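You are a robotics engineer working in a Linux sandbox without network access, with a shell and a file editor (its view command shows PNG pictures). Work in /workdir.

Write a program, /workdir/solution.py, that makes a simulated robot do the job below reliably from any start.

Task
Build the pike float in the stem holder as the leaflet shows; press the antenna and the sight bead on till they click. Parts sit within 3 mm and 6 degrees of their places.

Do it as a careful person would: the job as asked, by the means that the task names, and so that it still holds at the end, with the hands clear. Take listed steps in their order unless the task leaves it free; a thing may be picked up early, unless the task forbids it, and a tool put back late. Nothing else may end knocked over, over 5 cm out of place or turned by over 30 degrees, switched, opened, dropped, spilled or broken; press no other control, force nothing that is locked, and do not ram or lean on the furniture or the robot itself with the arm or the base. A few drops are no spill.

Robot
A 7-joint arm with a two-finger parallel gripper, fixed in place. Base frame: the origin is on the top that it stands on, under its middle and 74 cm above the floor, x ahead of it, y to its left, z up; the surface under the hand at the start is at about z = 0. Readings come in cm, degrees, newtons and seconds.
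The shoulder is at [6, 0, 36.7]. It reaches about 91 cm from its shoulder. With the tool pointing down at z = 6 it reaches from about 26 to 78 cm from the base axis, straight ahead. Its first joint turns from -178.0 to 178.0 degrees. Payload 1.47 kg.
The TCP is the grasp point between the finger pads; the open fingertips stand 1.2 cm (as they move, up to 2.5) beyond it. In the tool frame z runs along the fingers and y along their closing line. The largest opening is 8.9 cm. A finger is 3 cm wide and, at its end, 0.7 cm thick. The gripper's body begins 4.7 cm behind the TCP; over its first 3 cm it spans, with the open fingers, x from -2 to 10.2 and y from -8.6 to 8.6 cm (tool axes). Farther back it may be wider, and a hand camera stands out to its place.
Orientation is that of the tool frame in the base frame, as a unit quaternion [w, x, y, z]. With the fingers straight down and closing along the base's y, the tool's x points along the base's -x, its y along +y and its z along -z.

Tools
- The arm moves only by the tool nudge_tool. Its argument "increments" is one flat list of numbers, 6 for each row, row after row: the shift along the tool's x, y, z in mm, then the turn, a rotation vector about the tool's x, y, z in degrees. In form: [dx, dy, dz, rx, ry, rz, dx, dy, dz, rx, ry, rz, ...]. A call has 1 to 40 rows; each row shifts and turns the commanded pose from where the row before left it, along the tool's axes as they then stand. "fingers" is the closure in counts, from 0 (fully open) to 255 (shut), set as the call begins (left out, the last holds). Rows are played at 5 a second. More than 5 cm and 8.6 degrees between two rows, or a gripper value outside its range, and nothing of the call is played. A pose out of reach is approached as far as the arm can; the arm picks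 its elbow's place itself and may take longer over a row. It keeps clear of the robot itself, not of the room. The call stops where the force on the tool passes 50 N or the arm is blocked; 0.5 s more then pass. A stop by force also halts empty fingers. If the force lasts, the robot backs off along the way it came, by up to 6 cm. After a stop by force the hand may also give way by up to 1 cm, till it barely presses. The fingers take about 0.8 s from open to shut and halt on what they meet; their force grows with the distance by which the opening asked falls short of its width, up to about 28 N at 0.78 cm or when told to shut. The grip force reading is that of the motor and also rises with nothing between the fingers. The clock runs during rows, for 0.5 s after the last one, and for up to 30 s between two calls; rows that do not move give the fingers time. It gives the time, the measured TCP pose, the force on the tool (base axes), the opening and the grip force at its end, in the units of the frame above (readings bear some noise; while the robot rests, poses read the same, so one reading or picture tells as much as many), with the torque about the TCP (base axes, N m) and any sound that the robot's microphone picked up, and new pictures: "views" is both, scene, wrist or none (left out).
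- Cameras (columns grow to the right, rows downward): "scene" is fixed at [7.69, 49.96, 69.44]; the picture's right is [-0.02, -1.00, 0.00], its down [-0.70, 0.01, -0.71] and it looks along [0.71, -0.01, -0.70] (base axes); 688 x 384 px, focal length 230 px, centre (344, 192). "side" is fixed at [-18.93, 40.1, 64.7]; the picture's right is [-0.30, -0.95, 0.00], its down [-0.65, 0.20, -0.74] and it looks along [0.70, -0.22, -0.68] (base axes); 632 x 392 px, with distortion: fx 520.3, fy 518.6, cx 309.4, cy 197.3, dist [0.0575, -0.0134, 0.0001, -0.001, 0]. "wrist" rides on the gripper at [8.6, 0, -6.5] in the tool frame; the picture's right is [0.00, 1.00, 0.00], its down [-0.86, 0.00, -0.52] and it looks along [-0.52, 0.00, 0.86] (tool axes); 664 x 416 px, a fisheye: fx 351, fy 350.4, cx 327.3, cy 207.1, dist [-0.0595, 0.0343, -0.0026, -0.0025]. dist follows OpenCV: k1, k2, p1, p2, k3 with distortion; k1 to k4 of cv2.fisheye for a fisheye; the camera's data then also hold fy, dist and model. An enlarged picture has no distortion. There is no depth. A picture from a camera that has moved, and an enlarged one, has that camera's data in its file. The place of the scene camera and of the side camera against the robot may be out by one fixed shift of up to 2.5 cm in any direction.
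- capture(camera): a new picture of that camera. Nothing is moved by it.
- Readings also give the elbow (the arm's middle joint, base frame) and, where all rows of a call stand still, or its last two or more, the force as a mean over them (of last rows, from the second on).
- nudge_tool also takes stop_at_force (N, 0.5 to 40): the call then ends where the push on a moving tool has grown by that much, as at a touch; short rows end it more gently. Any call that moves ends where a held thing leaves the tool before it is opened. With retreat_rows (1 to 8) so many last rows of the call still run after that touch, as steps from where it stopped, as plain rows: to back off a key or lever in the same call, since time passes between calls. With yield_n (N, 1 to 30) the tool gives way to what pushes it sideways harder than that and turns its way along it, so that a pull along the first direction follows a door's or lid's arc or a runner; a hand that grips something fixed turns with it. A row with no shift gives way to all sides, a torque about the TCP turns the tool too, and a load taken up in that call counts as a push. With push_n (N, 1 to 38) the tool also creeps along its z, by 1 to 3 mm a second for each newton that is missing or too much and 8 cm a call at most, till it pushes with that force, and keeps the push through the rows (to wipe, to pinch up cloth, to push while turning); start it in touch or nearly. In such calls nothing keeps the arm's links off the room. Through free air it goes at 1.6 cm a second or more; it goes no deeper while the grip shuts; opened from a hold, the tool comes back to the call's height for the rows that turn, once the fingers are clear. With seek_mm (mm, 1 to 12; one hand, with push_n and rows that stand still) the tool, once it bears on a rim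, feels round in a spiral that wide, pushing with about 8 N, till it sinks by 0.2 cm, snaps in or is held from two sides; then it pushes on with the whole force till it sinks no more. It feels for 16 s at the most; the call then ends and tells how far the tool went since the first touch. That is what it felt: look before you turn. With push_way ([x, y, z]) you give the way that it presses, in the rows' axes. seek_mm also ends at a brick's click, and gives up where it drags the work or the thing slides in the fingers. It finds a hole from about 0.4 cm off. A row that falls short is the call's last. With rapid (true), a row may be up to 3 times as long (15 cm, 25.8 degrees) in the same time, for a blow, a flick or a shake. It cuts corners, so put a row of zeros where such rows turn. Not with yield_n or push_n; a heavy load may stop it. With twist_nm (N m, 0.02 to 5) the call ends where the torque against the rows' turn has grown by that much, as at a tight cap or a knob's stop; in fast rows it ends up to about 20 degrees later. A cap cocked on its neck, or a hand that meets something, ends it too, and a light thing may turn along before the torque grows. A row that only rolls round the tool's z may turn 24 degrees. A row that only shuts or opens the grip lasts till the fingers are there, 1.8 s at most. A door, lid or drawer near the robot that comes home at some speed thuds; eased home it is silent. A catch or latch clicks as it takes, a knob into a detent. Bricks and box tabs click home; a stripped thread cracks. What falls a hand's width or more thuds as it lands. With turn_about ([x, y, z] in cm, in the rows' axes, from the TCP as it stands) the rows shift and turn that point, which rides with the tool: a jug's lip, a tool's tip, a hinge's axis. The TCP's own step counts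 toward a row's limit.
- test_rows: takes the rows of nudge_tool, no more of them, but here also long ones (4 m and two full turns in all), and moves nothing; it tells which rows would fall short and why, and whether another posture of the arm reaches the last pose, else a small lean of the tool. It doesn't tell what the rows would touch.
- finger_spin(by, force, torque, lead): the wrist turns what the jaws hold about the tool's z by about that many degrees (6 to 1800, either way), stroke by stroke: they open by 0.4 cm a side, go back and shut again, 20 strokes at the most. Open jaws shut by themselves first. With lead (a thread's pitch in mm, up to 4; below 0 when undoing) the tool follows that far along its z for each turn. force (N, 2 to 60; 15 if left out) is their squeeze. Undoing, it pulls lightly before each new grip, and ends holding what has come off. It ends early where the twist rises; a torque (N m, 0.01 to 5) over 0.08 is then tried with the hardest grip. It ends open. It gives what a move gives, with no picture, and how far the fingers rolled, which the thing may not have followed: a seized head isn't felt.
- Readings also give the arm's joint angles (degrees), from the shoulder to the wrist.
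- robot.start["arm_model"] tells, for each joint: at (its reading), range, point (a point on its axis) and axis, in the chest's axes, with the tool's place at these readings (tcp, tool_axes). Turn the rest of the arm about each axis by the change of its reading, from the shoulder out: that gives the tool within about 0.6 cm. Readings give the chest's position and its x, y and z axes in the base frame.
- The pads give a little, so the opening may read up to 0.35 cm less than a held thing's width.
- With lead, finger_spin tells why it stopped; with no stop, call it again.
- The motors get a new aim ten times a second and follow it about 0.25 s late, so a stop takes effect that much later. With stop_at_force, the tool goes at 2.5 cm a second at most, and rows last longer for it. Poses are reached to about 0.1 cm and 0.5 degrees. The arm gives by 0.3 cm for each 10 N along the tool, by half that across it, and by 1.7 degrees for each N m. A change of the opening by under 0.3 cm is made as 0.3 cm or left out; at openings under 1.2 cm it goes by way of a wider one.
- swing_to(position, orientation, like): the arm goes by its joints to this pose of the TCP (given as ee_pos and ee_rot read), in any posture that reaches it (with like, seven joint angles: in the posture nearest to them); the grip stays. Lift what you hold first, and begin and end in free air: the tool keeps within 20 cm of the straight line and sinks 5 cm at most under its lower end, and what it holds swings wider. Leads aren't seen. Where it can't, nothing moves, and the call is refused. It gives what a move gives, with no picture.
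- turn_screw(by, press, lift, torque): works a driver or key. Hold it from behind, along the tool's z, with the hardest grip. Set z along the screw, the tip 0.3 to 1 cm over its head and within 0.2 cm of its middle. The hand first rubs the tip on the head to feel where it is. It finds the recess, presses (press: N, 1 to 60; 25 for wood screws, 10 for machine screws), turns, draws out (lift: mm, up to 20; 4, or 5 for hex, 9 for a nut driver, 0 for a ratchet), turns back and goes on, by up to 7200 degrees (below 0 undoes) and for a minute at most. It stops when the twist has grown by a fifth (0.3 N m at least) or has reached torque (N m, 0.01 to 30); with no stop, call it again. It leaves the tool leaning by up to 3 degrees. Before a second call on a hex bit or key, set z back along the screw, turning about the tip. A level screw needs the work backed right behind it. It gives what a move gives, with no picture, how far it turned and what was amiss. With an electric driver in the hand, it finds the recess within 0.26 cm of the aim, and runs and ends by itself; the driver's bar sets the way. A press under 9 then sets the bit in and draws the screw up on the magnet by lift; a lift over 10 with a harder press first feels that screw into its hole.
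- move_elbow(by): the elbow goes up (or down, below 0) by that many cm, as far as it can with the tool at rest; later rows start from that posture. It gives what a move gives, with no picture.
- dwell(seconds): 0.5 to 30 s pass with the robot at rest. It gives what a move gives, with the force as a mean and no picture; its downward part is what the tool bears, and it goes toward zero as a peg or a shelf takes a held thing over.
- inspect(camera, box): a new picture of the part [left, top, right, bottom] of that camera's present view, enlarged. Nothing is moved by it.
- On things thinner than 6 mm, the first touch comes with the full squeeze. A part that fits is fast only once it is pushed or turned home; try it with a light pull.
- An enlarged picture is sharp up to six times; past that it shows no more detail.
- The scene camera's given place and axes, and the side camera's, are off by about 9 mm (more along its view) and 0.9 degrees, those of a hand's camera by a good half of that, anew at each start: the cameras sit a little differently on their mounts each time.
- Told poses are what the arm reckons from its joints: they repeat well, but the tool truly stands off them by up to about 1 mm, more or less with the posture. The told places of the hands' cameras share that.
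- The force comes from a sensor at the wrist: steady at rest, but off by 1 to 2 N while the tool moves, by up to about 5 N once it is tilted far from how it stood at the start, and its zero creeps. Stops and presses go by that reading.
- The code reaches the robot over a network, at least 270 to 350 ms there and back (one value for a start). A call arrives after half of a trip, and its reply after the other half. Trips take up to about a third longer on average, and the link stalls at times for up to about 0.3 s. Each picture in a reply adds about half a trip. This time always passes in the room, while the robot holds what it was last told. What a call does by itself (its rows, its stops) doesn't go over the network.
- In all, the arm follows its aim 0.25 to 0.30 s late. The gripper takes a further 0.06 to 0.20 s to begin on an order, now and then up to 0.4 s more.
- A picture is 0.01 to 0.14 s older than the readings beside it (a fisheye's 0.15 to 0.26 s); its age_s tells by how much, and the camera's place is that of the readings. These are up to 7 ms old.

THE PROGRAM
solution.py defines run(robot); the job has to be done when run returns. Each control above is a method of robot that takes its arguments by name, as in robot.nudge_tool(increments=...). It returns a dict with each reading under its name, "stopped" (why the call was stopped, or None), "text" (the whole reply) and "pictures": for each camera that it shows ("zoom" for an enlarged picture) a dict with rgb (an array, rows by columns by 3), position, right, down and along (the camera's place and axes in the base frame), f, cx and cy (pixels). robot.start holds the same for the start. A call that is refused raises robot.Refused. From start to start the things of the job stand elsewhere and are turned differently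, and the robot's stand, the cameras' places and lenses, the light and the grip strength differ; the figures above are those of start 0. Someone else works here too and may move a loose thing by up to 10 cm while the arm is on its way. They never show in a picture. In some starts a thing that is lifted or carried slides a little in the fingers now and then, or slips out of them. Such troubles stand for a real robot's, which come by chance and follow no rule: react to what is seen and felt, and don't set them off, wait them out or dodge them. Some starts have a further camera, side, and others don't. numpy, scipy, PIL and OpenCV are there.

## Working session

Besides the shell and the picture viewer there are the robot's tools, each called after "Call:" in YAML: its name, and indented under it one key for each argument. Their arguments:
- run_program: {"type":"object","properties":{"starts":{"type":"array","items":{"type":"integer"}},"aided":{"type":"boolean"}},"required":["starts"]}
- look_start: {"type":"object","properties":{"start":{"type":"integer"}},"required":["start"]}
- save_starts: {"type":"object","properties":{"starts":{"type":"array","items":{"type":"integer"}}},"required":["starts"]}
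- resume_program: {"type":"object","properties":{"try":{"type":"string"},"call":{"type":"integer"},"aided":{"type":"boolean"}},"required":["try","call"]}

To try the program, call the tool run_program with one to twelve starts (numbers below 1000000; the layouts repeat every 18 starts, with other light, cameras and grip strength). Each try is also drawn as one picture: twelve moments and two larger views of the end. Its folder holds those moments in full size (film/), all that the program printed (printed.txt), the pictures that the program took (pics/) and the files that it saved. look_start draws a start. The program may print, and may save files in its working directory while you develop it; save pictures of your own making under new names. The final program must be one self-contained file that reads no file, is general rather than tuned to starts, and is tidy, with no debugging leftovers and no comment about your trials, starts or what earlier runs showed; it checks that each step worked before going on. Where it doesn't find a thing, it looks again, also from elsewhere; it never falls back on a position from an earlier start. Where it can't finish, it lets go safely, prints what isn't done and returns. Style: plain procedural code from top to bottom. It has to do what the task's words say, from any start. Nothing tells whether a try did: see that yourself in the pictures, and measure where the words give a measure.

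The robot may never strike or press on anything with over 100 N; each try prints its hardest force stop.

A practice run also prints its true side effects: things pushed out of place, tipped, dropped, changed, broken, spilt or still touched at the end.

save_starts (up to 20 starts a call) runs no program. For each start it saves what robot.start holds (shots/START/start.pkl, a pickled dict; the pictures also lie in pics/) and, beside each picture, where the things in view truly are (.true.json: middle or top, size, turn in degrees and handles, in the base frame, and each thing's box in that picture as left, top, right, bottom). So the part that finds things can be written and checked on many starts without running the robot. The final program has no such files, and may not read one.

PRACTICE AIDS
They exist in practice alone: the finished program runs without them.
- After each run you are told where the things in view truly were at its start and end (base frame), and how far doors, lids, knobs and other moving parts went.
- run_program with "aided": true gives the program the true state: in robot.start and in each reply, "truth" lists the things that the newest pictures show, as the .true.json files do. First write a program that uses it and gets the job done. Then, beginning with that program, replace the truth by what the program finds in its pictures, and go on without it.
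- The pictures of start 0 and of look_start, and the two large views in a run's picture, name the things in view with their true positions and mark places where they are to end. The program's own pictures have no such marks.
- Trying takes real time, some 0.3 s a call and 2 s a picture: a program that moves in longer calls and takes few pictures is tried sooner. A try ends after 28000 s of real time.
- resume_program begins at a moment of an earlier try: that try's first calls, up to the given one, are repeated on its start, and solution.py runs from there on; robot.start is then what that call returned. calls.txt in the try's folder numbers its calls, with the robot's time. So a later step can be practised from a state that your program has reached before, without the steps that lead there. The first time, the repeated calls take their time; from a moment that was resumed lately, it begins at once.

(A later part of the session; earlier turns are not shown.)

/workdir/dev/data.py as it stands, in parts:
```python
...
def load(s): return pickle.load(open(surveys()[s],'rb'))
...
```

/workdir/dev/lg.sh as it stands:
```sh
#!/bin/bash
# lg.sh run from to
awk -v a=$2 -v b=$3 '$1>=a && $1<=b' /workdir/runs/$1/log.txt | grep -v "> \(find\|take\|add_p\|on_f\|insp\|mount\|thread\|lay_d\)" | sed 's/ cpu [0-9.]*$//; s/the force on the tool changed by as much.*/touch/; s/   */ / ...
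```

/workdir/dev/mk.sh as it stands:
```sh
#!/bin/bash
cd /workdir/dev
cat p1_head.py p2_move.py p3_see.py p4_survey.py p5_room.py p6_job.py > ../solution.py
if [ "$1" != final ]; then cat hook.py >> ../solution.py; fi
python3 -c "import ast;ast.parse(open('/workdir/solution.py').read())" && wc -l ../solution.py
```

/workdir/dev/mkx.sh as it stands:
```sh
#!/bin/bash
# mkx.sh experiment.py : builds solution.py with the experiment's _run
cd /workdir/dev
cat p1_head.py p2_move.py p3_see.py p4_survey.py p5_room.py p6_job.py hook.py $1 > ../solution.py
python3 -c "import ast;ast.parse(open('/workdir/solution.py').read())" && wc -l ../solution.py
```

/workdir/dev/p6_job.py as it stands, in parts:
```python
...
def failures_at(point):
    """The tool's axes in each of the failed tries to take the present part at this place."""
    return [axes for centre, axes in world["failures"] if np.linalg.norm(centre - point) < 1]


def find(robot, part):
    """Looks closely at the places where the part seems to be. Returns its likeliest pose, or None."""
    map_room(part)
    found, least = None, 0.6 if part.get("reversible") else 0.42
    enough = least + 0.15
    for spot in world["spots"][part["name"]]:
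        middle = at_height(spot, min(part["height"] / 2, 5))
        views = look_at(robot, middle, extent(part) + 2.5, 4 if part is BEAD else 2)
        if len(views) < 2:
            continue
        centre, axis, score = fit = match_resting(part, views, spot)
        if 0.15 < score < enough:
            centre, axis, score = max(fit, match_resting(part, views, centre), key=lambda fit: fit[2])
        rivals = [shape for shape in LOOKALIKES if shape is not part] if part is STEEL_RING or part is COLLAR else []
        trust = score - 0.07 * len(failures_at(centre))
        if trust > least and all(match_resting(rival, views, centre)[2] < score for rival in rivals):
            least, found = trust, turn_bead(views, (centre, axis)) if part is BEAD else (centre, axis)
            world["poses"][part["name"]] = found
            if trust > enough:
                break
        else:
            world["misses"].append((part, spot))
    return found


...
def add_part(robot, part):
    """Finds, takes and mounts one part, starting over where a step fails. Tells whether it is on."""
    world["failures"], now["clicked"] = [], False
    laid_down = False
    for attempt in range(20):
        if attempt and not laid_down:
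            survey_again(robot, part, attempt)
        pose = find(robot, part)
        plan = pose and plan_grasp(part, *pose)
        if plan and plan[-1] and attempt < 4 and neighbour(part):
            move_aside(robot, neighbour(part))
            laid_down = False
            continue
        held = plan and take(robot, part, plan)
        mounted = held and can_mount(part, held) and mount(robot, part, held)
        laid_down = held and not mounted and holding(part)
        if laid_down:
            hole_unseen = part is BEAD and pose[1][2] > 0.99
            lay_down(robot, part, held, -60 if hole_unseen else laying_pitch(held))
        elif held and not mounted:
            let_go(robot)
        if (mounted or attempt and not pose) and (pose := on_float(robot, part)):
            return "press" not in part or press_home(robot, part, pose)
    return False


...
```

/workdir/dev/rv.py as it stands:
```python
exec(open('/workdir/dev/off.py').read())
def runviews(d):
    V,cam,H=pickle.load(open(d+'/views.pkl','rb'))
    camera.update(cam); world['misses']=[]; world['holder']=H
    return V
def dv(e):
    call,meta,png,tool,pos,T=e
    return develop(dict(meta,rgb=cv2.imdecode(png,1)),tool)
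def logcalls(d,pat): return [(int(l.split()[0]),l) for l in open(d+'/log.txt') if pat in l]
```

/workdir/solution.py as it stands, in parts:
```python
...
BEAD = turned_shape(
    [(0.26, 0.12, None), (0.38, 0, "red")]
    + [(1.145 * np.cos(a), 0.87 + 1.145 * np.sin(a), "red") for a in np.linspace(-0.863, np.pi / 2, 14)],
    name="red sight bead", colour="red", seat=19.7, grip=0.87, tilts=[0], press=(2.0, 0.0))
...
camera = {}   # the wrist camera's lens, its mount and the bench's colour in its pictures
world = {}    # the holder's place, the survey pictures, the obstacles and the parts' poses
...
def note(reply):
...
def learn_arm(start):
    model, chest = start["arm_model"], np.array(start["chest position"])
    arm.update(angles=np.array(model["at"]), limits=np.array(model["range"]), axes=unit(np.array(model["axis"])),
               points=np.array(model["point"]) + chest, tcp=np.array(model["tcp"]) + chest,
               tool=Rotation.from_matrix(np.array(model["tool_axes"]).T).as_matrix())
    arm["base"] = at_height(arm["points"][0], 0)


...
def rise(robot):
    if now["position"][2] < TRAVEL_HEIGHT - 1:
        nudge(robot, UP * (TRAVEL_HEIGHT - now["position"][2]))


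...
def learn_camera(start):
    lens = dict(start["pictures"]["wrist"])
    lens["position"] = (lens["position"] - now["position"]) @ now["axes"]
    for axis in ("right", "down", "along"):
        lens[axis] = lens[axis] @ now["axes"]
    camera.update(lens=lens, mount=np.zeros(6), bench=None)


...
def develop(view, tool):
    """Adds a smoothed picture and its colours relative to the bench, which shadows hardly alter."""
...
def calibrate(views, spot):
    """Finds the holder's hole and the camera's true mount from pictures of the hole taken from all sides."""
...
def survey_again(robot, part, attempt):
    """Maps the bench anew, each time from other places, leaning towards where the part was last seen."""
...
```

```bash
cd /workdir/runs/035_start2011 && python3 - <<'E'
import cv2,numpy as np,json
ids=[464,467,475,479,482,486,491,516,531,571,612,692]
ims=[]
for i in ids:
    im=cv2.resize(cv2.imread(f'pics/{i:03d}_zoom.png'),(300,300),interpolation=cv2.INTER_AREA)
    im=np.clip(im.astype(float)*1.3,0,255).astype(np.uint8)
    cv2.putText(im,str(i),(4,20),0,0.7,(255,255,0),2); ims.append(im)
    j=json.load(open(f'pics/{i:03d}_zoom.json')); print(i,j['position'],j['along'])
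cv2.imwrite('/workdir/dev/a.png',np.vstack([np.hstack(ims[k:k+4]) for k in (0,4,8)]))
E
```

```text
464 [32.89, -55.86, 35.58] [-0.4455, 0.2578, -0.8574]
467 [29.95, -33.44, 35.57] [-0.3638, -0.3624, -0.8582]
475 [8.15, -20.31, 35.53] [0.5003, -0.1335, -0.8555]
479 [44.09, -29.97, 35.51] [-0.4995, 0.1342, -0.8558]
482 [9.95, -34.5, 35.5] [0.4503, 0.2596, -0.8544]
486 [32.67, -30.78, 16.04] [-0.3795, 0.3546, -0.8545]
491 [32.77, -30.78, 9.23] [-0.3796, 0.3547, -0.8545]
516 [20.21, -31.05, 35.51] [0.4974, 0.1339, -0.8571]
531 [33.87, -26.97, 18.32] [0.2879, 0.0554, -0.9561]
571 [35.88, -26.18, 18.94] [0.182, 0.0034, -0.9833]
612 [35.82, -26.21, 18.89] [0.1838, 0.0016, -0.9829]
692 [23.61, -25.94, 9.66] [0.9086, -0.024, -0.4168]
```

View /workdir/dev/a.png

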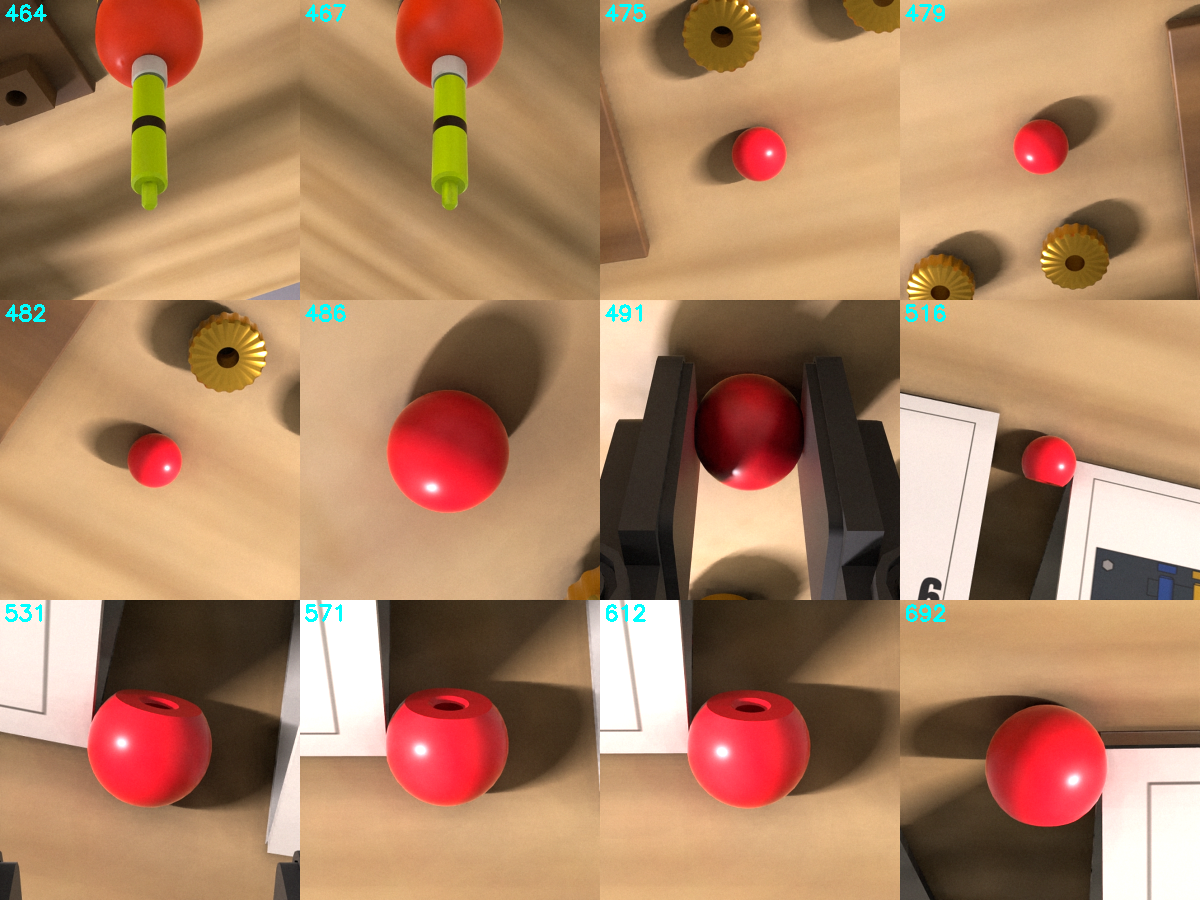

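```bash
cd /workdir/dev && mkdir -p bak7 && cp p[1-6]*.py bak7/ && cp ../solution.py bak7/solution_final_v1.py && cat > t56.py <<'E'
exec(open('rv.py').read())
import json
d='/workdir/runs/035_start2011/pics/'
w,c,a=pickle.load(open(glob.glob('/workdir/runs/032_start121/state_8*.pkl')[0],'rb'))
lens=c['lens']; L=np.array([lens['right'],lens['down'],lens['along']])
def pic(name):
    j=json.load(open(d+name+'.json')); v={k:(np.array(x) if isinstance(x,list) else x) for k,x in j.items()}
    v['rgb']=cv2.imread(d+name+'.png')[...,::-1].copy()
    tool=Rotation.from_matrix(np.array([v['right'],v['down'],v['along']]).T@L).as_matrix()
    return develop(v,tool)
camera.update(mount=np.zeros(6),bench=None)
first=sorted(f[len(d):-4] for f in glob.glob(d+'00*_wrist.png'))[1]; pic(first)
H=calibrate([pic('%03d_zoom'%i) for i in (10,13,17,20,24,27,31,34,37,39,42,44)],np.array([16.7,-46.5,3]))
print(first,H,camera['mount'],camera['bench'])
pickle.dump((H,camera['mount'],camera['bench']),open('cal2011.pkl','wb'))
E
python3 t56.py && python3 - <<'E'
s=open('/workdir/dev/p6_job.py').read()
a='trust = score - 0.07 * len(failures_at(centre))'
assert a in s
open('/workdir/dev/p6_job.py','w').write(s.replace(a,'trust = score - 0.07 * min(len(failures_at(centre)), 3)'))
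E
cat > x6.py <<'E'

def _run(robot):
    H, m, b = _pk.load(open("/workdir/dev/cal2011.pkl", "rb"))
    st = _pk.load(open("/workdir/dev/start2011.pkl", "rb"))
    note(st); learn_arm(st); learn_camera(st); camera.update(mount=m, bench=b)
    note(robot.dwell(seconds=0.5))
    world.update(built=8, misses=[], holder=H, poses={}, board=[np.array([10.4, -33.2, 0]), np.array([26.3, -34.6, 0])])
    survey_again(robot, BEAD, 1)
    add_part(robot, BEAD)
    rise(robot)
E
```

```text
003_wrist [ 16.77 -46.52   3.  ] [-0.69 -0.12  0.67  0.17  0.17 -0.06] [ 0.23 -0.35]
```

Call:
save_starts:
  starts: [2011]

```text
shots/2011: start.pkl, pics/000_scene.true.json, pics/000_wrist.true.json, pics/000_side.true.json
```

```bash
cd /workdir/dev && cp ../shots/2011/start.pkl start2011.pkl && ./mkx.sh x6.py
```

```text
1367 ../solution.py
```

Call:
resume_program:
  try: "035_start2011"
  call: 449
  aided: true

```text
start 2011: the program ran to its end; ended at 2250 s after 657 calls; force stops 0; side effects: none; picture: runs/037_start2011/film.png
truly, at the start (base frame, cm): float stem middle [10.4, -33.2, 8.6], turned -95.0 degrees; small steel ring middle [28.4, -69.6, 0.5], turned 17.0 degrees; large brass ring middle [14.2, -55.1, 0.5], turned -98.0 degrees; balsa belly middle [19.5, -67.5, 2.4], turned -148.0 degrees; black band middle [10.5, -69.6, 0.5], turned -105.0 degrees; orange crown middle [7.7, -51.8, 1.5], turned -174.0 degrees; white collar middle [14.5, -61.4, 0.5], turned -149.0 degrees; lime antenna middle [26.3, -34.6, 3.8], turned -95.0 degrees; red sight bead middle [26.4, -24.8, 1.0], turned 150.0 degrees; peg board middle [18.6, -33.9, 1.7], turned -95.0 degrees; steel spacer middle [13.2, -24.5, 0.5], turned -90.0 degrees; thumb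 nut middle [20.7, -24.8, 0.8], turned -90.0 degrees; steel spacer middle [13.2, -19.0, 0.5], turned -90.0 degrees; thumb nut middle [20.7, -18.5, 0.8], turned -90.0 degrees
truly, at the end (base frame, cm): float stem middle [16.7, -46.5, 8.2], turned -92.0 degrees; small steel ring middle [16.7, -46.5, 3.7], turned -22.0 degrees; large brass ring middle [16.7, -46.5, 4.6], turned -149.0 degrees; balsa belly middle [16.7, -46.5, 7.5], turned -147.0 degrees; black band middle [16.7, -46.5, 10.3], turned -99.0 degrees; orange crown middle [16.7, -46.5, 12.3], turned -126.0 degrees; white collar middle [16.7, -46.5, 14.3], turned -142.0 degrees; lime antenna middle [16.7, -46.5, 17.7], turned -152.0 degrees; red sight bead middle [16.7, -46.5, 20.7], turned 128.0 degrees; peg board middle [18.6, -33.9, 1.7], turned -95.0 degrees; steel spacer middle [13.2, -24.5, 0.5], turned -90.0 degrees; thumb nut middle [20.7, -24.8, 0.8], turned -90.0 degrees; pike float leaflet middle [47.9, -50.6, 13.3], turned -87.0 degrees; steel spacer middle [13.2, -19.0, 0.5], turned -90.0 degrees
39 take failed red sight bead
78 take failed red sight bead
117 take failed red sight bead
156 take failed red sight bead
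195 take failed red sight bead
234 take failed red sight bead
275 take failed red sight bead
418 find failed red sight bead
424 on_float failed red sight bead
489 find failed red sight bead
495 on_float failed red sight bead
557 find failed red sight bead
563 on_float failed red sight bead
built 8 calls 657 clock 2248.8 cpu 86
```

```bash
cd /workdir/dev && ./lg.sh 037_start2011 1 700 230 | grep "< find\|< plan_grasp\|< take\|< lay_down\|< mount\|< press_h\|< add_part\|STOP\|heard\|spots" | sed 's/red sight bead//; s/stopped in row//; s/^ *\([0-9]*\) [0-9.]* /\1 /' | cut -c1-175
```

```text
17 spots  ([ 38.15 -26.14]) ([ 38.61 -26.07 1.03], [0. 0. 1.]) TRUE [38.5, -26.1, 1.0] tilt 123
29 < find ([ 38.49 -26.15 1. ], [-0.86 -0.01 -0.5 ]) TRUE [38.5, -26.1, 1.0] tilt 123
29 < plan_grasp  (248.04, [ 37.98 -26.27 2.99], R(yaw -169 pitch -48.0), 2.98, ([-1.13 -0.02 1.72], [-0.94 -0.15 -0.29]), True) TRUE [38.5, -26.1, 1.0] tilt 123
35 - nudge [36.81, -26.52, 4.14] F [0.9, -0.3, -0.5] op 2.96 STOP  13: touch
39 < take None TRUE [38.5, -26.1, 1.0] tilt 123
56 spots  ([ 38.15 -26.39]) ([ 38.56 -26.14 1.1 ], [0. 0. 1.]) TRUE [38.5, -26.1, 1.0] tilt 123
68 < find ([ 38.49 -26.15 0.99], [-0.87 -0.01 -0.49]) TRUE [38.5, -26.1, 1.0] tilt 123
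68 < plan_grasp  (235.15, [ 38.15 -26.16 3.06], R(yaw -180 pitch -42.0), 3.68, ([-1.13 -0. 1.76], [-0.98 -0. -0.21]), True) TRUE [38.5, -26.1, 1.0] tilt 123
74 - nudge [37.43, -26.21, 4.14] F [0.5, 0.0, -0.2] op 3.67 STOP  13: touch
78 < take None TRUE [38.5, -26.1, 1.0] tilt 123
95 spots  ([ 38.15 -26.39]) ([ 38.68 -26.09 1.08], [0. 0. 1.]) TRUE [38.5, -26.1, 1.0] tilt 123
107 < find ([ 38.5 -26.14 0.99], [-0.83 0. -0.55]) TRUE [38.5, -26.1, 1.0] tilt 123
107 < plan_grasp  (135.52, [ 38.16 -26.14 3.06], R(yaw -180 pitch -42.0), 2.98, ([-1.14 0. 1.77], [-0.99 0. -0.15]), True) TRUE [38.5, -26.1, 1.0] tilt 123
113 - nudge [37.48, -26.18, 3.94] F [0.8, -0.2, -0.4] op 3.04 STOP  13: touch
117 < take None TRUE [38.5, -26.1, 1.0] tilt 123
134 spots  ([ 38.15 -26.39]) ([ 38.57 -26.12 1.09], [-0. -0. 1.]) TRUE [38.5, -26.1, 1.0] tilt 123
146 < find ([ 38.51 -26.13 0.95], [-0.83 0.01 -0.56]) TRUE [38.5, -26.1, 1.0] tilt 123
146 < plan_grasp  (219.91, [ 38.42 -26.1 3.12], R(yaw -10 pitch 34.0), 3.68, ([ 1.14 -0.02 1.85], [ 0.99 -0.14 0.01]), True) TRUE [38.5, -26.1, 1.0] tilt 123
152 - nudge [37.6, -25.98, 4.53] F [1.1, -0.1, -0.7] op 3.67 STOP  13: touch
156 < take None TRUE [38.5, -26.1, 1.0] tilt 123
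173 spots  ([ 38.15 -26.39]) ([ 38.66 -26.12 1.07], [ 0. -0. 1.]) TRUE [38.5, -26.1, 1.0] tilt 123
185 < find ([ 38.52 -26.12 0.93], [-0.83 0.01 -0.56]) TRUE [38.5, -26.1, 1.0] tilt 123
185 < plan_grasp  (203.62, [ 38.42 -26.12 3.12], R(yaw -1 pitch 34.0), 3.68, ([1.14 0. 1.88], [ 1. -0. 0.]), True) TRUE [38.5, -26.1, 1.0] tilt 123
191 - nudge [38.01, -26.04, 4.03] F [1.1, -0.3, -0.7] op 3.76 STOP  13: touch
195 < take None TRUE [38.5, -26.1, 1.0] tilt 123
212 spots  ([ 38.15 -26.39]) ([ 38.72 -26. 1.01], [-0. -0. 1.]) TRUE [38.5, -26.1, 1.0] tilt 123
224 < find ([ 38.51 -26.13 0.96], [-0.82 0.03 -0.57]) TRUE [38.5, -26.1, 1.0] tilt 123
224 < plan_grasp  (220.61, [ 38.43 -26.13 3.12], R(yaw -2 pitch 34.0), 3.68, ([ 1.14 -0. 1.84], [ 1. -0. 0.01]), True) TRUE [38.5, -26.1, 1.0] tilt 123
230 - nudge [38.02, -26.15, 3.98] F [0.9, -0.2, -0.4] op 3.64 STOP  12: touch
234 < take None TRUE [38.5, -26.1, 1.0] tilt 123
251 spots  ([ 38.4 -26.39]) ([ 38.54 -26.13 1.24], [0. 0. 1.]) TRUE [38.5, -26.1, 1.0] tilt 123
263 < find ([ 38.51 -26.14 0.96], [-0.82 0.03 -0.57]) TRUE [38.5, -26.1, 1.0] tilt 123
263 < plan_grasp  (103.77, [ 38.43 -26.13 3.12], R(yaw -2 pitch 34.0), 2.98, ([ 1.14 -0. 1.83], [ 1. -0. 0.02]), True) TRUE [38.5, -26.1, 1.0] tilt 123
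271 - nudge [38.06, -26.19, 3.8] F [1.0, -0.3, -0.8] op 2.99 STOP  4: touch
275 < take None TRUE [38.5, -26.1, 1.0] tilt 123
292 spots  ([ 38.15 -26.39]) ([ 38.62 -26.03 1.01], [-0. -0. 1.]) TRUE [38.5, -26.1, 1.0] tilt 123
304 < find ([ 38.51 -26.13 0.93], [-0.83 0.03 -0.56]) TRUE [38.5, -26.1, 1.0] tilt 123
304 < plan_grasp  (109.91, [ 37.85 -26.54 2.88], R(yaw -152 pitch -54.0), 2.98, ([-1.12 -0.06 1.78], [-0.88 -0.41 -0.25]), True) TRUE [38.5, -26.1, 1.0] tilt 123
319 < take ([-1.13 -0. 1.84], [-0.88 -0.41 -0.25]) TRUE [38.6, -26.2, 5.0] tilt 123
325 - nudge [-0.04, -52.53, 2.93] F [1.2, -0.2, -0.2] op 2.16 STOP  11: touch
329 < lay_down None TRUE [3.6, -52.3, 1.0] tilt 123
341 < find ([ 3.61 -52.29 0.97], [ 0.78 0.23 -0.58]) TRUE [3.6, -52.3, 1.0] tilt 123
341 < plan_grasp  (17.30, [ 3.5 -52.32 2.71], R(yaw -163 pitch -0.0), 3.68, ([0.11 0. 1.75], [ 0.81 -0. 0.58]), False) TRUE [3.6, -52.3, 1.0] tilt 123
351 < take ([ 0.05 -0. 1.77], [ 0.81 -0. 0.58]) TRUE [3.6, -52.3, 5.0] tilt 123
361 - nudge [-8.83, -48.7, 2.57] F [1.6, 0.1, -0.2] op 2.24 STOP  13: touch
365 < lay_down None TRUE [-11.0, -50.4, 1.0] tilt 123
378 < find ([-10.92 -50.45 0.94], [-0.59 -0.57 -0.58]) TRUE [-11.0, -50.4, 1.0] tilt 123
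378 < plan_grasp  (12.99, [-10.7 -50.23 2.97], R(yaw 44 pitch 12.0), 3.68, ([ 0.73 -0. 1.92], [ 0.92 -0. 0.39]), False) TRUE [-11.0, -50.4, 1.0] tilt 123
392 < take ([ 0.62 -0. 1.93], [ 0.92 -0. 0.39]) TRUE [-10.9, -50.5, 5.0] tilt 123
401 - nudge [-8.55, -48.48, 2.56] F [1.6, 0.5, -0.3] op 2.28 STOP  12: touch
405 < lay_down None TRUE [-13.5, -49.6, 1.0] tilt 128
418 < find None TRUE [-13.5, -49.6, 1.0] tilt 128
440 spots  ([-13.1 -49.64]) ([-13.8 -49.63 1.01], [0. 0. 1.]) TRUE [-13.5, -49.6, 1.0] tilt 128
452 < find ([-13.52 -49.66 0.95], [ 0.73 -0.21 -0.65]) TRUE [-13.5, -49.6, 1.0] tilt 128
452 < plan_grasp  (12.19, [-13.79 -49.58 3.1 ], R(yaw -196 pitch 24.0), 3.68, ([1.13 0. 1.86], [0.96 0. 0.28]), False) TRUE [-13.5, -49.6, 1.0] tilt 128
466 < take ([1.05 0. 1.85], [0.96 0. 0.28]) TRUE [-13.5, -49.6, 5.0] tilt 128
472 - nudge [-8.4, -48.5, 2.58] F [1.1, 0.1, -0.1] op 2.28 STOP  12: touch
476 < lay_down None TRUE [-12.9, -50.3, 0.9] tilt 142
489 < find None TRUE [-12.9, -50.3, 0.9] tilt 142
511 spots  ([-12.35 -50.39]) ([-13.02 -50.36 1.01], [0. 0. 1.]) TRUE [-12.9, -50.3, 0.9] tilt 142
523 < find ([-12.84 -50.35 0.89], [ 0.16 0.55 -0.82]) TRUE [-12.9, -50.3, 0.9] tilt 142
523 < plan_grasp  (16.72, [-12.84 -50.2 3.12], R(yaw -96 pitch 34.0), 3.68, ([1.13 0.01 1.93], [0.93 0.1 0.37]), False) TRUE [-12.9, -50.3, 0.9] tilt 142
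533 < take ([ 0.96 -0. 2.02], [0.93 0.1 0.37]) TRUE [-12.8, -50.3, 5.1] tilt 142
540 - nudge [-5.26, -50.7, 2.57] F [1.5, 0.5, -0.6] op 2.24 STOP  12: touch
544 < lay_down None TRUE [-9.8, -50.3, 1.0] tilt 123
557 < find None TRUE [-9.8, -50.3, 1.0] tilt 123
579 spots  ([ -9.35 -50.14]) ([ -9.73 -50.43 1.07], [-0. -0. 1.]) TRUE [-9.8, -50.3, 1.0] tilt 123
591 < find ([ -9.81 -50.33 0.93], [-0.19 0.79 -0.58]) TRUE [-9.8, -50.3, 1.0] tilt 123
591 < plan_grasp  (11.25, [ -9.84 -50.23 3.12], R(yaw -76 pitch 34.0), 3.68, ([ 1.14 -0. 1.87], [1. 0. 0.03]), False) TRUE [-9.8, -50.3, 1.0] tilt 123
601 < take ([ 1. -0. 1.92], [1. 0. 0.03]) TRUE [-9.9, -50.2, 5.0] tilt 123
618 - nudge [15.0, -46.0, 20.12] F [1.4, 0.1, 0.1] op 2.16 STOP  11: touch
622 - nudge [15.22, -46.1, 19.47] F [1.3, -0.1, 0.3] op 2.16 STOP  4: touch
626 < mount True TRUE [16.7, -46.5, 20.8] tilt 0
638 - nudge [16.79, -46.58, 24.23] F [1.1, 0.3, -0.2] op 0.0 STOP  18: touch
646 - nudge [16.79, -46.63, 24.0] F [1.0, 0.0, 20.7] op 0.0 ['heard: snap']
657 < press_home True TRUE [16.7, -46.5, 20.7] tilt 0
657 < add_part True TRUE [16.7, -46.5, 20.7] tilt 0
```

```bash
cd /workdir/dev && sed -i 's/for attempt in range(20):/for attempt in range(30):/' p6_job.py && ./mk.sh final && diff bak7/solution_final_v1.py ../solution.py; cp ../solution.py bak7/solution_final_v2.py
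```

```text
1270 ../solution.py
920c920
<         trust = score - 0.07 * len(failures_at(centre))
---
>         trust = score - 0.07 * min(len(failures_at(centre)), 3)
1235c1235
<     for attempt in range(20):
---
>     for attempt in range(30):
```

Call:
run_program:
  starts: [2012,2013,2014,2015,2016,2017]
  aided: false

```text
start 2012: the program ran to its end; ended at 1091 s after 551 calls; force stops 0; side effects: none; picture: runs/038_start2012/film.png
truly, at the start (base frame, cm): float stem middle [32.0, 22.9, 8.6], turned 0.0 degrees; small steel ring middle [42.7, 32.0, 0.5], turned -21.0 degrees; large brass ring middle [44.4, 11.1, 0.5], turned 172.0 degrees; balsa belly middle [59.9, 31.4, 3.3], turned -109.0 degrees; black band middle [60.8, 31.4, 0.5], turned -16.0 degrees; orange crown middle [56.0, 11.2, 1.5], turned 91.0 degrees; white collar middle [63.1, 12.5, 0.5], turned -28.0 degrees; lime antenna middle [32.1, 38.9, 3.8], turned 0.0 degrees; red sight bead middle [73.4, 34.2, 1.0], turned -169.0 degrees; thumb nut middle [24.8, 30.7, 0.8], turned 0.0 degrees; peg board middle [32.1, 31.2, 1.7], turned 0.0 degrees; thumb nut middle [18.5, 30.7, 0.8], turned 0.0 degrees; steel spacer middle [24.5, 23.2, 0.5], turned 0.0 degrees; steel spacer middle [19.0, 23.2, 0.5], turned 0.0 degrees; pike float leaflet middle [46.5, 58.1, 13.3], turned 0.0 degrees; sinker mould leaflet middle [4.0, 58.1, 13.3], turned 0.0 degrees
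truly, at the end (base frame, cm): float stem middle [46.5, 26.7, 8.2], turned -11.0 degrees; small steel ring middle [46.6, 26.7, 3.7], turned -104.0 degrees; large brass ring middle [46.6, 26.6, 4.6], turned 170.0 degrees; balsa belly middle [46.6, 26.7, 7.5], turned -114.0 degrees; black band middle [46.6, 26.7, 10.3], turned -12.0 degrees; orange crown middle [46.6, 26.7, 12.3], turned 116.0 degrees; white collar middle [46.6, 26.7, 14.3], turned -7.0 degrees; lime antenna middle [46.5, 26.7, 17.7], turned 3.0 degrees; red sight bead middle [46.6, 26.7, 20.7], turned 134.0 degrees; peg board middle [32.1, 31.2, 1.7], turned 0.0 degrees; pike float leaflet middle [46.5, 58.1, 13.3], turned 0.0 degrees; thumb nut middle [24.8, 30.7, 0.8], turned 0.0 degrees; steel spacer middle [24.5, 23.2, 0.5], turned 0.0 degrees; thumb nut middle [18.5, 30.7, 0.8], turned 0.0 degrees; steel spacer middle [19.0, 23.2, 0.5], turned 0.0 degrees

start 2013: the program ran to its end; ended at 1033 s after 502 calls; force stops 0; side effects: none; picture: runs/038_start2013/film.png
truly, at the start (base frame, cm): float stem middle [22.8, 20.0, 8.6], turned -3.0 degrees; small steel ring middle [27.2, 11.9, 0.5], turned 127.0 degrees; large brass ring middle [44.7, 25.0, 0.5], turned -141.0 degrees; balsa belly middle [20.6, 45.9, 2.4], turned -27.0 degrees; black band middle [57.1, 21.8, 0.5], turned 2.0 degrees; orange crown middle [40.2, 34.7, 1.5], turned -27.0 degrees; white collar middle [36.1, 17.1, 0.5], turned 157.0 degrees; lime antenna middle [23.5, 36.0, 3.8], turned -3.0 degrees; red sight bead middle [60.9, 35.6, 1.0], turned 25.0 degrees; pike float leaflet middle [47.6, 53.9, 13.3], turned -1.0 degrees; peg board middle [23.2, 28.2, 1.7], turned -3.0 degrees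; thumb nut middle [14.8, 30.7, 0.8], turned 0.0 degrees; thumb nut middle [8.5, 30.7, 0.8], turned 0.0 degrees; steel spacer middle [14.5, 23.2, 0.5], turned 0.0 degrees; steel spacer middle [9.0, 23.2, 0.5], turned 0.0 degrees; sinker mould leaflet middle [-6.0, 58.1, 13.3], turned 0.0 degrees
truly, at the end (base frame, cm): float stem middle [36.5, 26.7, 8.2], turned -14.0 degrees; small steel ring middle [36.5, 26.7, 3.7], turned 144.0 degrees; large brass ring middle [36.6, 26.7, 4.6], turned 114.0 degrees; balsa belly middle [36.5, 26.7, 7.5], turned 29.0 degrees; black band middle [36.5, 26.7, 10.3], turned 20.0 degrees; orange crown middle [36.5, 26.7, 12.3], turned -52.0 degrees; white collar middle [36.5, 26.7, 14.3], turned -97.0 degrees; lime antenna middle [36.5, 26.7, 17.7], turned -52.0 degrees; red sight bead middle [36.5, 26.7, 20.7], turned 30.0 degrees; peg board middle [23.2, 28.2, 1.7], turned -3.0 degrees; steel spacer middle [14.5, 23.2, 0.5], turned 0.0 degrees; thumb nut middle [14.8, 30.7, 0.8], turned 0.0 degrees; steel spacer middle [9.0, 23.2, 0.5], turned 0.0 degrees; thumb nut middle [8.5, 30.7, 0.8], turned 0.0 degrees; pike float leaflet middle [47.6, 53.9, 13.3], turned -1.0 degrees

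start 2014: the program ran to its end; ended at 980 s after 479 calls; force stops 0; side effects: none; picture: runs/038_start2014/film.png
truly, at the start (base frame, cm): float stem middle [38.0, 15.8, 8.6], turned -1.0 degrees; small steel ring middle [61.8, 26.2, 0.5], turned 116.0 degrees; large brass ring middle [46.9, 27.0, 0.5], turned -126.0 degrees; balsa belly middle [53.0, 11.2, 2.4], turned -16.0 degrees; black band middle [69.3, 27.9, 0.5], turned 89.0 degrees; orange crown middle [52.8, 31.0, 1.5], turned 8.0 degrees; white collar middle [34.1, 40.0, 0.5], turned 20.0 degrees; lime antenna middle [38.3, 31.8, 3.8], turned -1.0 degrees; red sight bead middle [69.7, 9.5, 1.0], turned -96.0 degrees; blue-lidded stock jar middle [70.7, -40.0, 37.1], turned 180.0 degrees
truly, at the end (base frame, cm): float stem middle [51.5, 21.7, 8.2], turned -3.0 degrees; small steel ring middle [51.5, 21.7, 3.7], turned 118.0 degrees; large brass ring middle [51.5, 21.7, 4.6], turned -94.0 degrees; balsa belly middle [51.6, 21.7, 7.5], turned -7.0 degrees; black band middle [51.5, 21.7, 10.3], turned 86.0 degrees; orange crown middle [51.5, 21.7, 12.3], turned -47.0 degrees; white collar middle [51.5, 21.7, 14.3], turned 131.0 degrees; lime antenna middle [51.5, 21.7, 17.7], turned 21.0 degrees; red sight bead middle [51.5, 21.7, 20.7], turned -81.0 degrees; peg board middle [38.2, 24.0, 1.7], turned -1.0 degrees; thumb nut middle [29.8, 25.7, 0.8], turned 0.0 degrees; steel spacer middle [29.5, 18.2, 0.5], turned 0.0 degrees; thumb nut middle [23.5, 25.7, 0.8], turned 0.0 degrees; steel spacer middle [24.0, 18.2, 0.5], turned 0.0 degrees; pike float leaflet middle [52.3, 52.9, 13.3], turned 1.0 degrees; mould top middle [9.0, 33.7, 0.8], turned 0.0 degrees

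start 2015: the program ran to its end; ended at 1037 s after 514 calls; force stops 0; side effects: none; picture: runs/038_start2015/film.png
truly, at the start (base frame, cm): float stem middle [28.5, 22.1, 8.6], turned 2.0 degrees; small steel ring middle [42.1, 16.8, 0.5], turned -57.0 degrees; large brass ring middle [43.5, 41.4, 0.5], turned 35.0 degrees; balsa belly middle [47.4, 13.9, 2.4], turned 175.0 degrees; black band middle [38.8, 6.3, 0.5], turned -118.0 degrees; orange crown middle [56.3, 18.1, 1.5], turned -82.0 degrees; white collar middle [50.2, 45.5, 0.5], turned -77.0 degrees; lime antenna middle [27.8, 38.1, 3.8], turned 2.0 degrees; red sight bead middle [48.3, 34.8, 1.0], turned 63.0 degrees; peg board middle [28.1, 30.3, 1.7], turned 2.0 degrees; thumb nut middle [19.8, 30.7, 0.8], turned 0.0 degrees; steel spacer middle [19.5, 23.2, 0.5], turned 0.0 degrees; thumb nut middle [13.5, 30.7, 0.8], turned 0.0 degrees; steel spacer middle [14.0, 23.2, 0.5], turned 0.0 degrees; pike float leaflet middle [41.5, 58.1, 13.3], turned 0.0 degrees; mould top middle [-1.0, 38.7, 0.8], turned 0.0 degrees
truly, at the end (base frame, cm): float stem middle [41.5, 26.7, 8.2], turned -11.0 degrees; small steel ring middle [41.5, 26.6, 3.7], turned 1.0 degrees; large brass ring middle [41.5, 26.7, 4.6], turned 82.0 degrees; balsa belly middle [41.6, 26.6, 7.5], turned -176.0 degrees; black band middle [41.6, 26.6, 10.3], turned -93.0 degrees; orange crown middle [41.6, 26.6, 12.3], turned -71.0 degrees; white collar middle [41.6, 26.7, 14.3], turned 45.0 degrees; lime antenna middle [41.6, 26.7, 17.7], turned 35.0 degrees; red sight bead middle [41.6, 26.7, 20.7], turned 130.0 degrees; peg board middle [28.1, 30.3, 1.7], turned 2.0 degrees; pike float leaflet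 middle [41.5, 58.1, 13.3], turned 0.0 degrees; steel spacer middle [19.5, 23.2, 0.5], turned 0.0 degrees; thumb nut middle [19.8, 30.7, 0.8], turned 0.0 degrees

start 2016: the program ran to its end; ended at 937 s after 468 calls; force stops 0; side effects: none; picture: runs/038_start2016/film.png
truly, at the start (base frame, cm): float stem middle [24.7, 26.3, 8.6], turned -13.0 degrees; small steel ring middle [49.0, 38.9, 0.5], turned 101.0 degrees; large brass ring middle [55.2, 45.3, 0.5], turned 129.0 degrees; balsa belly middle [26.8, 15.5, 2.4], turned 158.0 degrees; black band middle [49.5, 25.9, 0.5], turned -154.0 degrees; orange crown middle [38.4, 10.9, 1.5], turned 111.0 degrees; white collar middle [35.6, 20.1, 0.5], turned 165.0 degrees; lime antenna middle [28.3, 41.9, 3.8], turned -13.0 degrees; red sight bead middle [40.9, 18.5, 1.0], turned 40.0 degrees; pike float leaflet middle [36.5, 58.1, 13.3], turned 0.0 degrees; peg board middle [26.6, 34.3, 1.7], turned -13.0 degrees; thumb nut middle [14.8, 30.7, 0.8], turned 0.0 degrees; thumb nut middle [8.5, 30.7, 0.8], turned 0.0 degrees; steel spacer middle [14.5, 23.2, 0.5], turned 0.0 degrees; steel spacer middle [9.0, 23.2, 0.5], turned 0.0 degrees; sinker mould leaflet middle [-6.0, 58.1, 13.3], turned 0.0 degrees
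truly, at the end (base frame, cm): float stem middle [36.5, 26.7, 8.2], turned -30.0 degrees; small steel ring middle [36.5, 26.7, 3.7], turned 132.0 degrees; large brass ring middle [36.5, 26.6, 4.6], turned -114.0 degrees; balsa belly middle [36.6, 26.7, 7.5], turned 161.0 degrees; black band middle [36.6, 26.7, 10.3], turned -141.0 degrees; orange crown middle [36.6, 26.7, 12.3], turned 137.0 degrees; white collar middle [36.6, 26.7, 14.3], turned -67.0 degrees; lime antenna middle [36.5, 26.7, 17.7], turned -4.0 degrees; red sight bead middle [36.5, 26.7, 20.7], turned 114.0 degrees; pike float leaflet middle [36.5, 58.1, 13.3], turned 0.0 degrees; peg board middle [26.6, 34.3, 1.7], turned -13.0 degrees; thumb nut middle [14.8, 30.7, 0.8], turned 0.0 degrees; steel spacer middle [14.5, 23.2, 0.5], turned 0.0 degrees; thumb nut middle [8.5, 30.7, 0.8], turned 0.0 degrees; steel spacer middle [9.0, 23.2, 0.5], turned 0.0 degrees

start 2017: the program ran to its end; ended at 2966 s after 1307 calls; force stops 0; side effects: pike large on the floor; picture: runs/038_start2017/film.png
truly, at the start (base frame, cm): float stem middle [14.0, -37.3, 8.6], turned -90.0 degrees; small steel ring middle [9.9, -62.4, 0.5], turned 29.0 degrees; large brass ring middle [27.2, -64.1, 0.5], turned -70.0 degrees; balsa belly middle [4.7, -28.6, 2.4], turned -129.0 degrees; black band middle [-0.7, -41.7, 0.5], turned 50.0 degrees; orange crown middle [23.6, -50.1, 1.5], turned -84.0 degrees; white collar middle [2.9, -29.8, 0.5], turned 77.0 degrees; lime antenna middle [30.0, -37.4, 3.8], turned -90.0 degrees; red sight bead middle [21.0, -61.4, 1.0], turned 62.0 degrees; steel spacer middle [13.2, -24.5, 0.5], turned -90.0 degrees
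truly, at the end (base frame, cm): float stem middle [16.7, -46.5, 8.2], turned -90.0 degrees; small steel ring middle [16.7, -46.5, 3.8], turned 19.0 degrees; large brass ring middle [-42.6, 19.2, -73.5], turned -140.0 degrees; balsa belly middle [4.7, -28.6, 2.4], turned -129.0 degrees; black band middle [-0.7, -41.7, 0.5], turned 50.0 degrees; orange crown middle [23.6, -50.1, 1.5], turned -84.0 degrees; white collar middle [2.9, -29.8, 0.5], turned 77.0 degrees; lime antenna middle [30.0, -37.4, 3.8], turned -90.0 degrees; red sight bead middle [21.0, -61.4, 1.0], turned 62.0 degrees; peg board middle [22.3, -37.3, 1.7], turned -90.0 degrees; steel spacer middle [13.2, -24.5, 0.5], turned -90.0 degrees; thumb nut middle [20.7, -25.0, 0.8], turned -92.0 degrees; steel spacer middle [13.2, -19.0, 0.5], turned -90.0 degrees; thumb nut middle [20.7, -18.5, 0.8], turned -90.0 degrees
Not fitted: large brass ring, balsa belly, black band, orange crown, white collar, lime antenna, red sight bead
```

```bash
cd /workdir/runs/038_start2017 && python3 - <<'E'
L=[l.split() for l in open('calls.txt')]
s=''.join({'nudge_tool':'n','swing_to':'S','capture':'c','inspect':'i'}.get(l[3],'?') for l in L)
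for a in range(100,300,100): print(a+1, L[a][1], s[a:a+100])
print(' '.join(f'{l[0]}:{l[1]}:{l[3][:3]}' for l in L[125:160]))
E
cd /workdir/dev && cat > t57.py <<'E'
import glob,re,numpy as np
def vec(s): return np.array(s.replace(',',' ').split(),float)
for d in sorted(glob.glob('/workdir/runs/0*')):
    try: L=open(d+'/log.txt').read().split('\n')
    except: continue
    prev=None
    for i,l in enumerate(L):
        m=re.search(r'- (nudge|swing) \[(.*?)\]',l)
        if not m: continue
        p=vec(m[2])
        if 'held thing left' in l:
            t=next((re.search(r'> (?:take|mount|lay_down) +([a-z ]+?) \(',x) for x in L[i::-1] if re.search(r'> (take|mount|lay_down) ',x)),None)
            nxt=next((re.search(r'TRUE \[(.*?)\] tilt (\S+)',x) for x in L[i:] if re.search(r'< (survey_again|add_part)',x)),None)
            if t and nxt and prev is not None:
                T=vec(nxt[1]); mv=p-prev
                print(d[14:].ljust(14),t[1][-10:].ljust(10),m[1],'z %4.1f'%p[2],'dxy %4.1f dz %5.1f'%(np.hypot(*mv[:2]),mv[2]),'went %5.1f'%np.hypot(*(T-p)[:2]),'zend %.1f'%T[2],'tilt',nxt[2])
        prev=p
E
python3 t57.py | sort -k2,3
```

```text
101 228.0 niinnnnnnnnnSciSciSciScinSninnnnnnnninnnnScScScScScScScScSciScinSninnnnninnSnnnnScScScScScScScScSciS
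201 477.5 ciSncinScinSnninnnnnnScScScScScScScScSciSncinSncinSciSciSciScScScScScScScScSciSncinSncinSciSciSciScS
126:279.3:swi 127:287.9:nud 128:288.3:ins 129:292.0:nud 130:293.1:nud 131:294.1:nud 132:295.2:nud 133:296.2:nud 134:297.3:nud 135:299.8:nud 136:301.2:nud 137:301.5:ins 138:303.3:nud 139:305.6:nud 140:308.4:nud 141:311.1:nud 142:314.9:swi 143:315.2:cap 144:318.2:swi 145:318.5:cap 146:321.6:swi 147:321.9:cap 148:324.9:swi 149:325.2:cap 150:327.4:swi 151:327.8:cap 152:330.6:swi 153:330.9:cap 154:334.6:swi 155:335.0:cap 156:337.9:swi 157:338.2:cap 158:375.1:swi 159:375.4:cap 160:376.0:ins
019_start2     ange crown nudge z  6.1 dxy  0.1 dz   3.6 went   0.0 zend 1.5 tilt 0
023_start5     black band swing z 31.5 dxy 13.6 dz   2.7 went   1.0 zend 0.5 tilt 0
025_start6     brass ring nudge z  4.9 dxy  0.1 dz   2.2 went   0.1 zend 0.5 tilt 180
019_start2     ite collar nudge z 29.1 dxy  0.1 dz  22.4 went   3.7 zend 0.5 tilt 180
019_start2     me antenna swing z 28.9 dxy 14.9 dz  -0.0 went   5.7 zend 0.6 tilt 90
019_start2     sight bead swing z 28.9 dxy 14.6 dz  -0.1 went   7.8 zend 1.0 tilt 0
019_start2     sight bead swing z 31.0 dxy 17.7 dz   1.9 went  19.7 zend 0.9 tilt 142
022_start7     sight bead nudge z 28.9 dxy  0.1 dz  -0.2 went  12.1 zend 1.0 tilt 107
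022_start7     steel ring nudge z 26.9 dxy  0.1 dz  -2.1 went   0.1 zend 0.5 tilt 0
022_start0     stem       nudge z 14.4 dxy  0.1 dz  -0.0 went  12.0 zend 1.1 tilt 96
022_start5     stem       nudge z  3.2 dxy  0.1 dz   0.3 went   3.6 zend 0.5 tilt 92
024_start5     stem       nudge z  7.2 dxy  0.1 dz -21.9 went   4.7 zend 0.5 tilt 92
022_start5     stem       swing z 28.8 dxy  7.5 dz  -0.2 went   1.4 zend 0.5 tilt 92
027_start39    alsa belly nudge z  6.5 dxy  0.0 dz   3.5 went   0.9 zend 2.4 tilt 180
023_start15    black band swing z 30.1 dxy 14.4 dz   1.1 went   0.5 zend 0.5 tilt 0
027_start39    brass ring nudge z 29.1 dxy  0.1 dz  22.3 went   0.1 zend 1.0 tilt 90
013_start14    ite collar swing z 29.0 dxy 19.0 dz   0.1 went   9.5 zend 0.8 tilt 136
026_start25    me antenna swing z 29.0 dxy 17.5 dz  -0.0 went   7.3 zend 0.6 tilt 90
026_start25    me antenna swing z 29.1 dxy  9.8 dz   0.0 went  17.6 zend 0.6 tilt 90
028_start116   alsa belly nudge z  8.7 dxy  0.1 dz   3.2 went   2.3 zend 1.8 tilt 73
030_start112   alsa belly nudge z 29.1 dxy  0.1 dz   0.0 went  26.7 zend 1.8 tilt 73
028_start116   ange crown swing z 29.9 dxy  8.1 dz   0.9 went   5.6 zend 1.5 tilt 177
029_start116   ange crown swing z 29.0 dxy 20.9 dz  -0.0 went  31.1 zend 1.5 tilt 177
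029_start116   ange crown swing z 29.1 dxy 28.3 dz   0.1 went  10.5 zend 1.5 tilt 180
031_start115   brass ring swing z 30.1 dxy  7.7 dz   1.0 went  12.4 zend 1.0 tilt 90
031_start114   ite collar nudge z  6.0 dxy  0.0 dz   3.2 went   0.1 zend 0.5 tilt 0
031_start135   me antenna nudge z  9.7 dxy  0.1 dz   3.7 went   0.1 zend 3.8 tilt 0
031_start135   sight bead nudge z 26.2 dxy  6.6 dz   0.1 went  48.2 zend 0.9 tilt 157
032_start122   sight bead nudge z 29.1 dxy  0.1 dz  22.2 went   3.9 zend 1.0 tilt 0
032_start123   stem       nudge z 20.0 dxy  0.2 dz  -9.0 went   0.3 zend 7.6 tilt 0
```

```bash
cd /workdir/runs/038_start2017 && sed -n 158,182p calls.txt | awk '{printf "%s:%s:%s ",$1,$2,substr($4,1,3)}'; echo; python3 - <<'E'
import cv2,numpy as np,json,glob
z=sorted(int(f[5:f.index('_')]) for f in glob.glob('pics/*_zoom.png'))
ids=[i for i in z if 135<i<260][:12]
ims=[]
for i in ids:
    im=cv2.resize(cv2.imread(f'pics/{i:03d}_zoom.png'),(200,200),interpolation=cv2.INTER_AREA)
    cv2.putText(im,str(i),(4,20),0,0.7,(255,255,0),2); ims.append(im)
cv2.imwrite('/workdir/dev/a.png',np.vstack([np.hstack(ims[k:k+6]) for k in (0,6)]))
E
```

```text
158:375.1:swi 159:375.4:cap 160:376.0:ins 161:382.9:swi 162:383.2:cap 163:383.8:ins 164:387.6:nud 165:391.0:swi 166:399.6:nud 167:400.0:ins 168:403.7:nud 169:404.8:nud 170:405.9:nud 171:408.1:nud 172:409.8:nud 173:410.1:ins 174:412.9:nud 175:415.6:nud 176:417.9:swi 177:419.9:nud 178:421.4:nud 179:423.4:nud 180:425.3:nud 181:428.8:swi 182:429.1:cap 
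```

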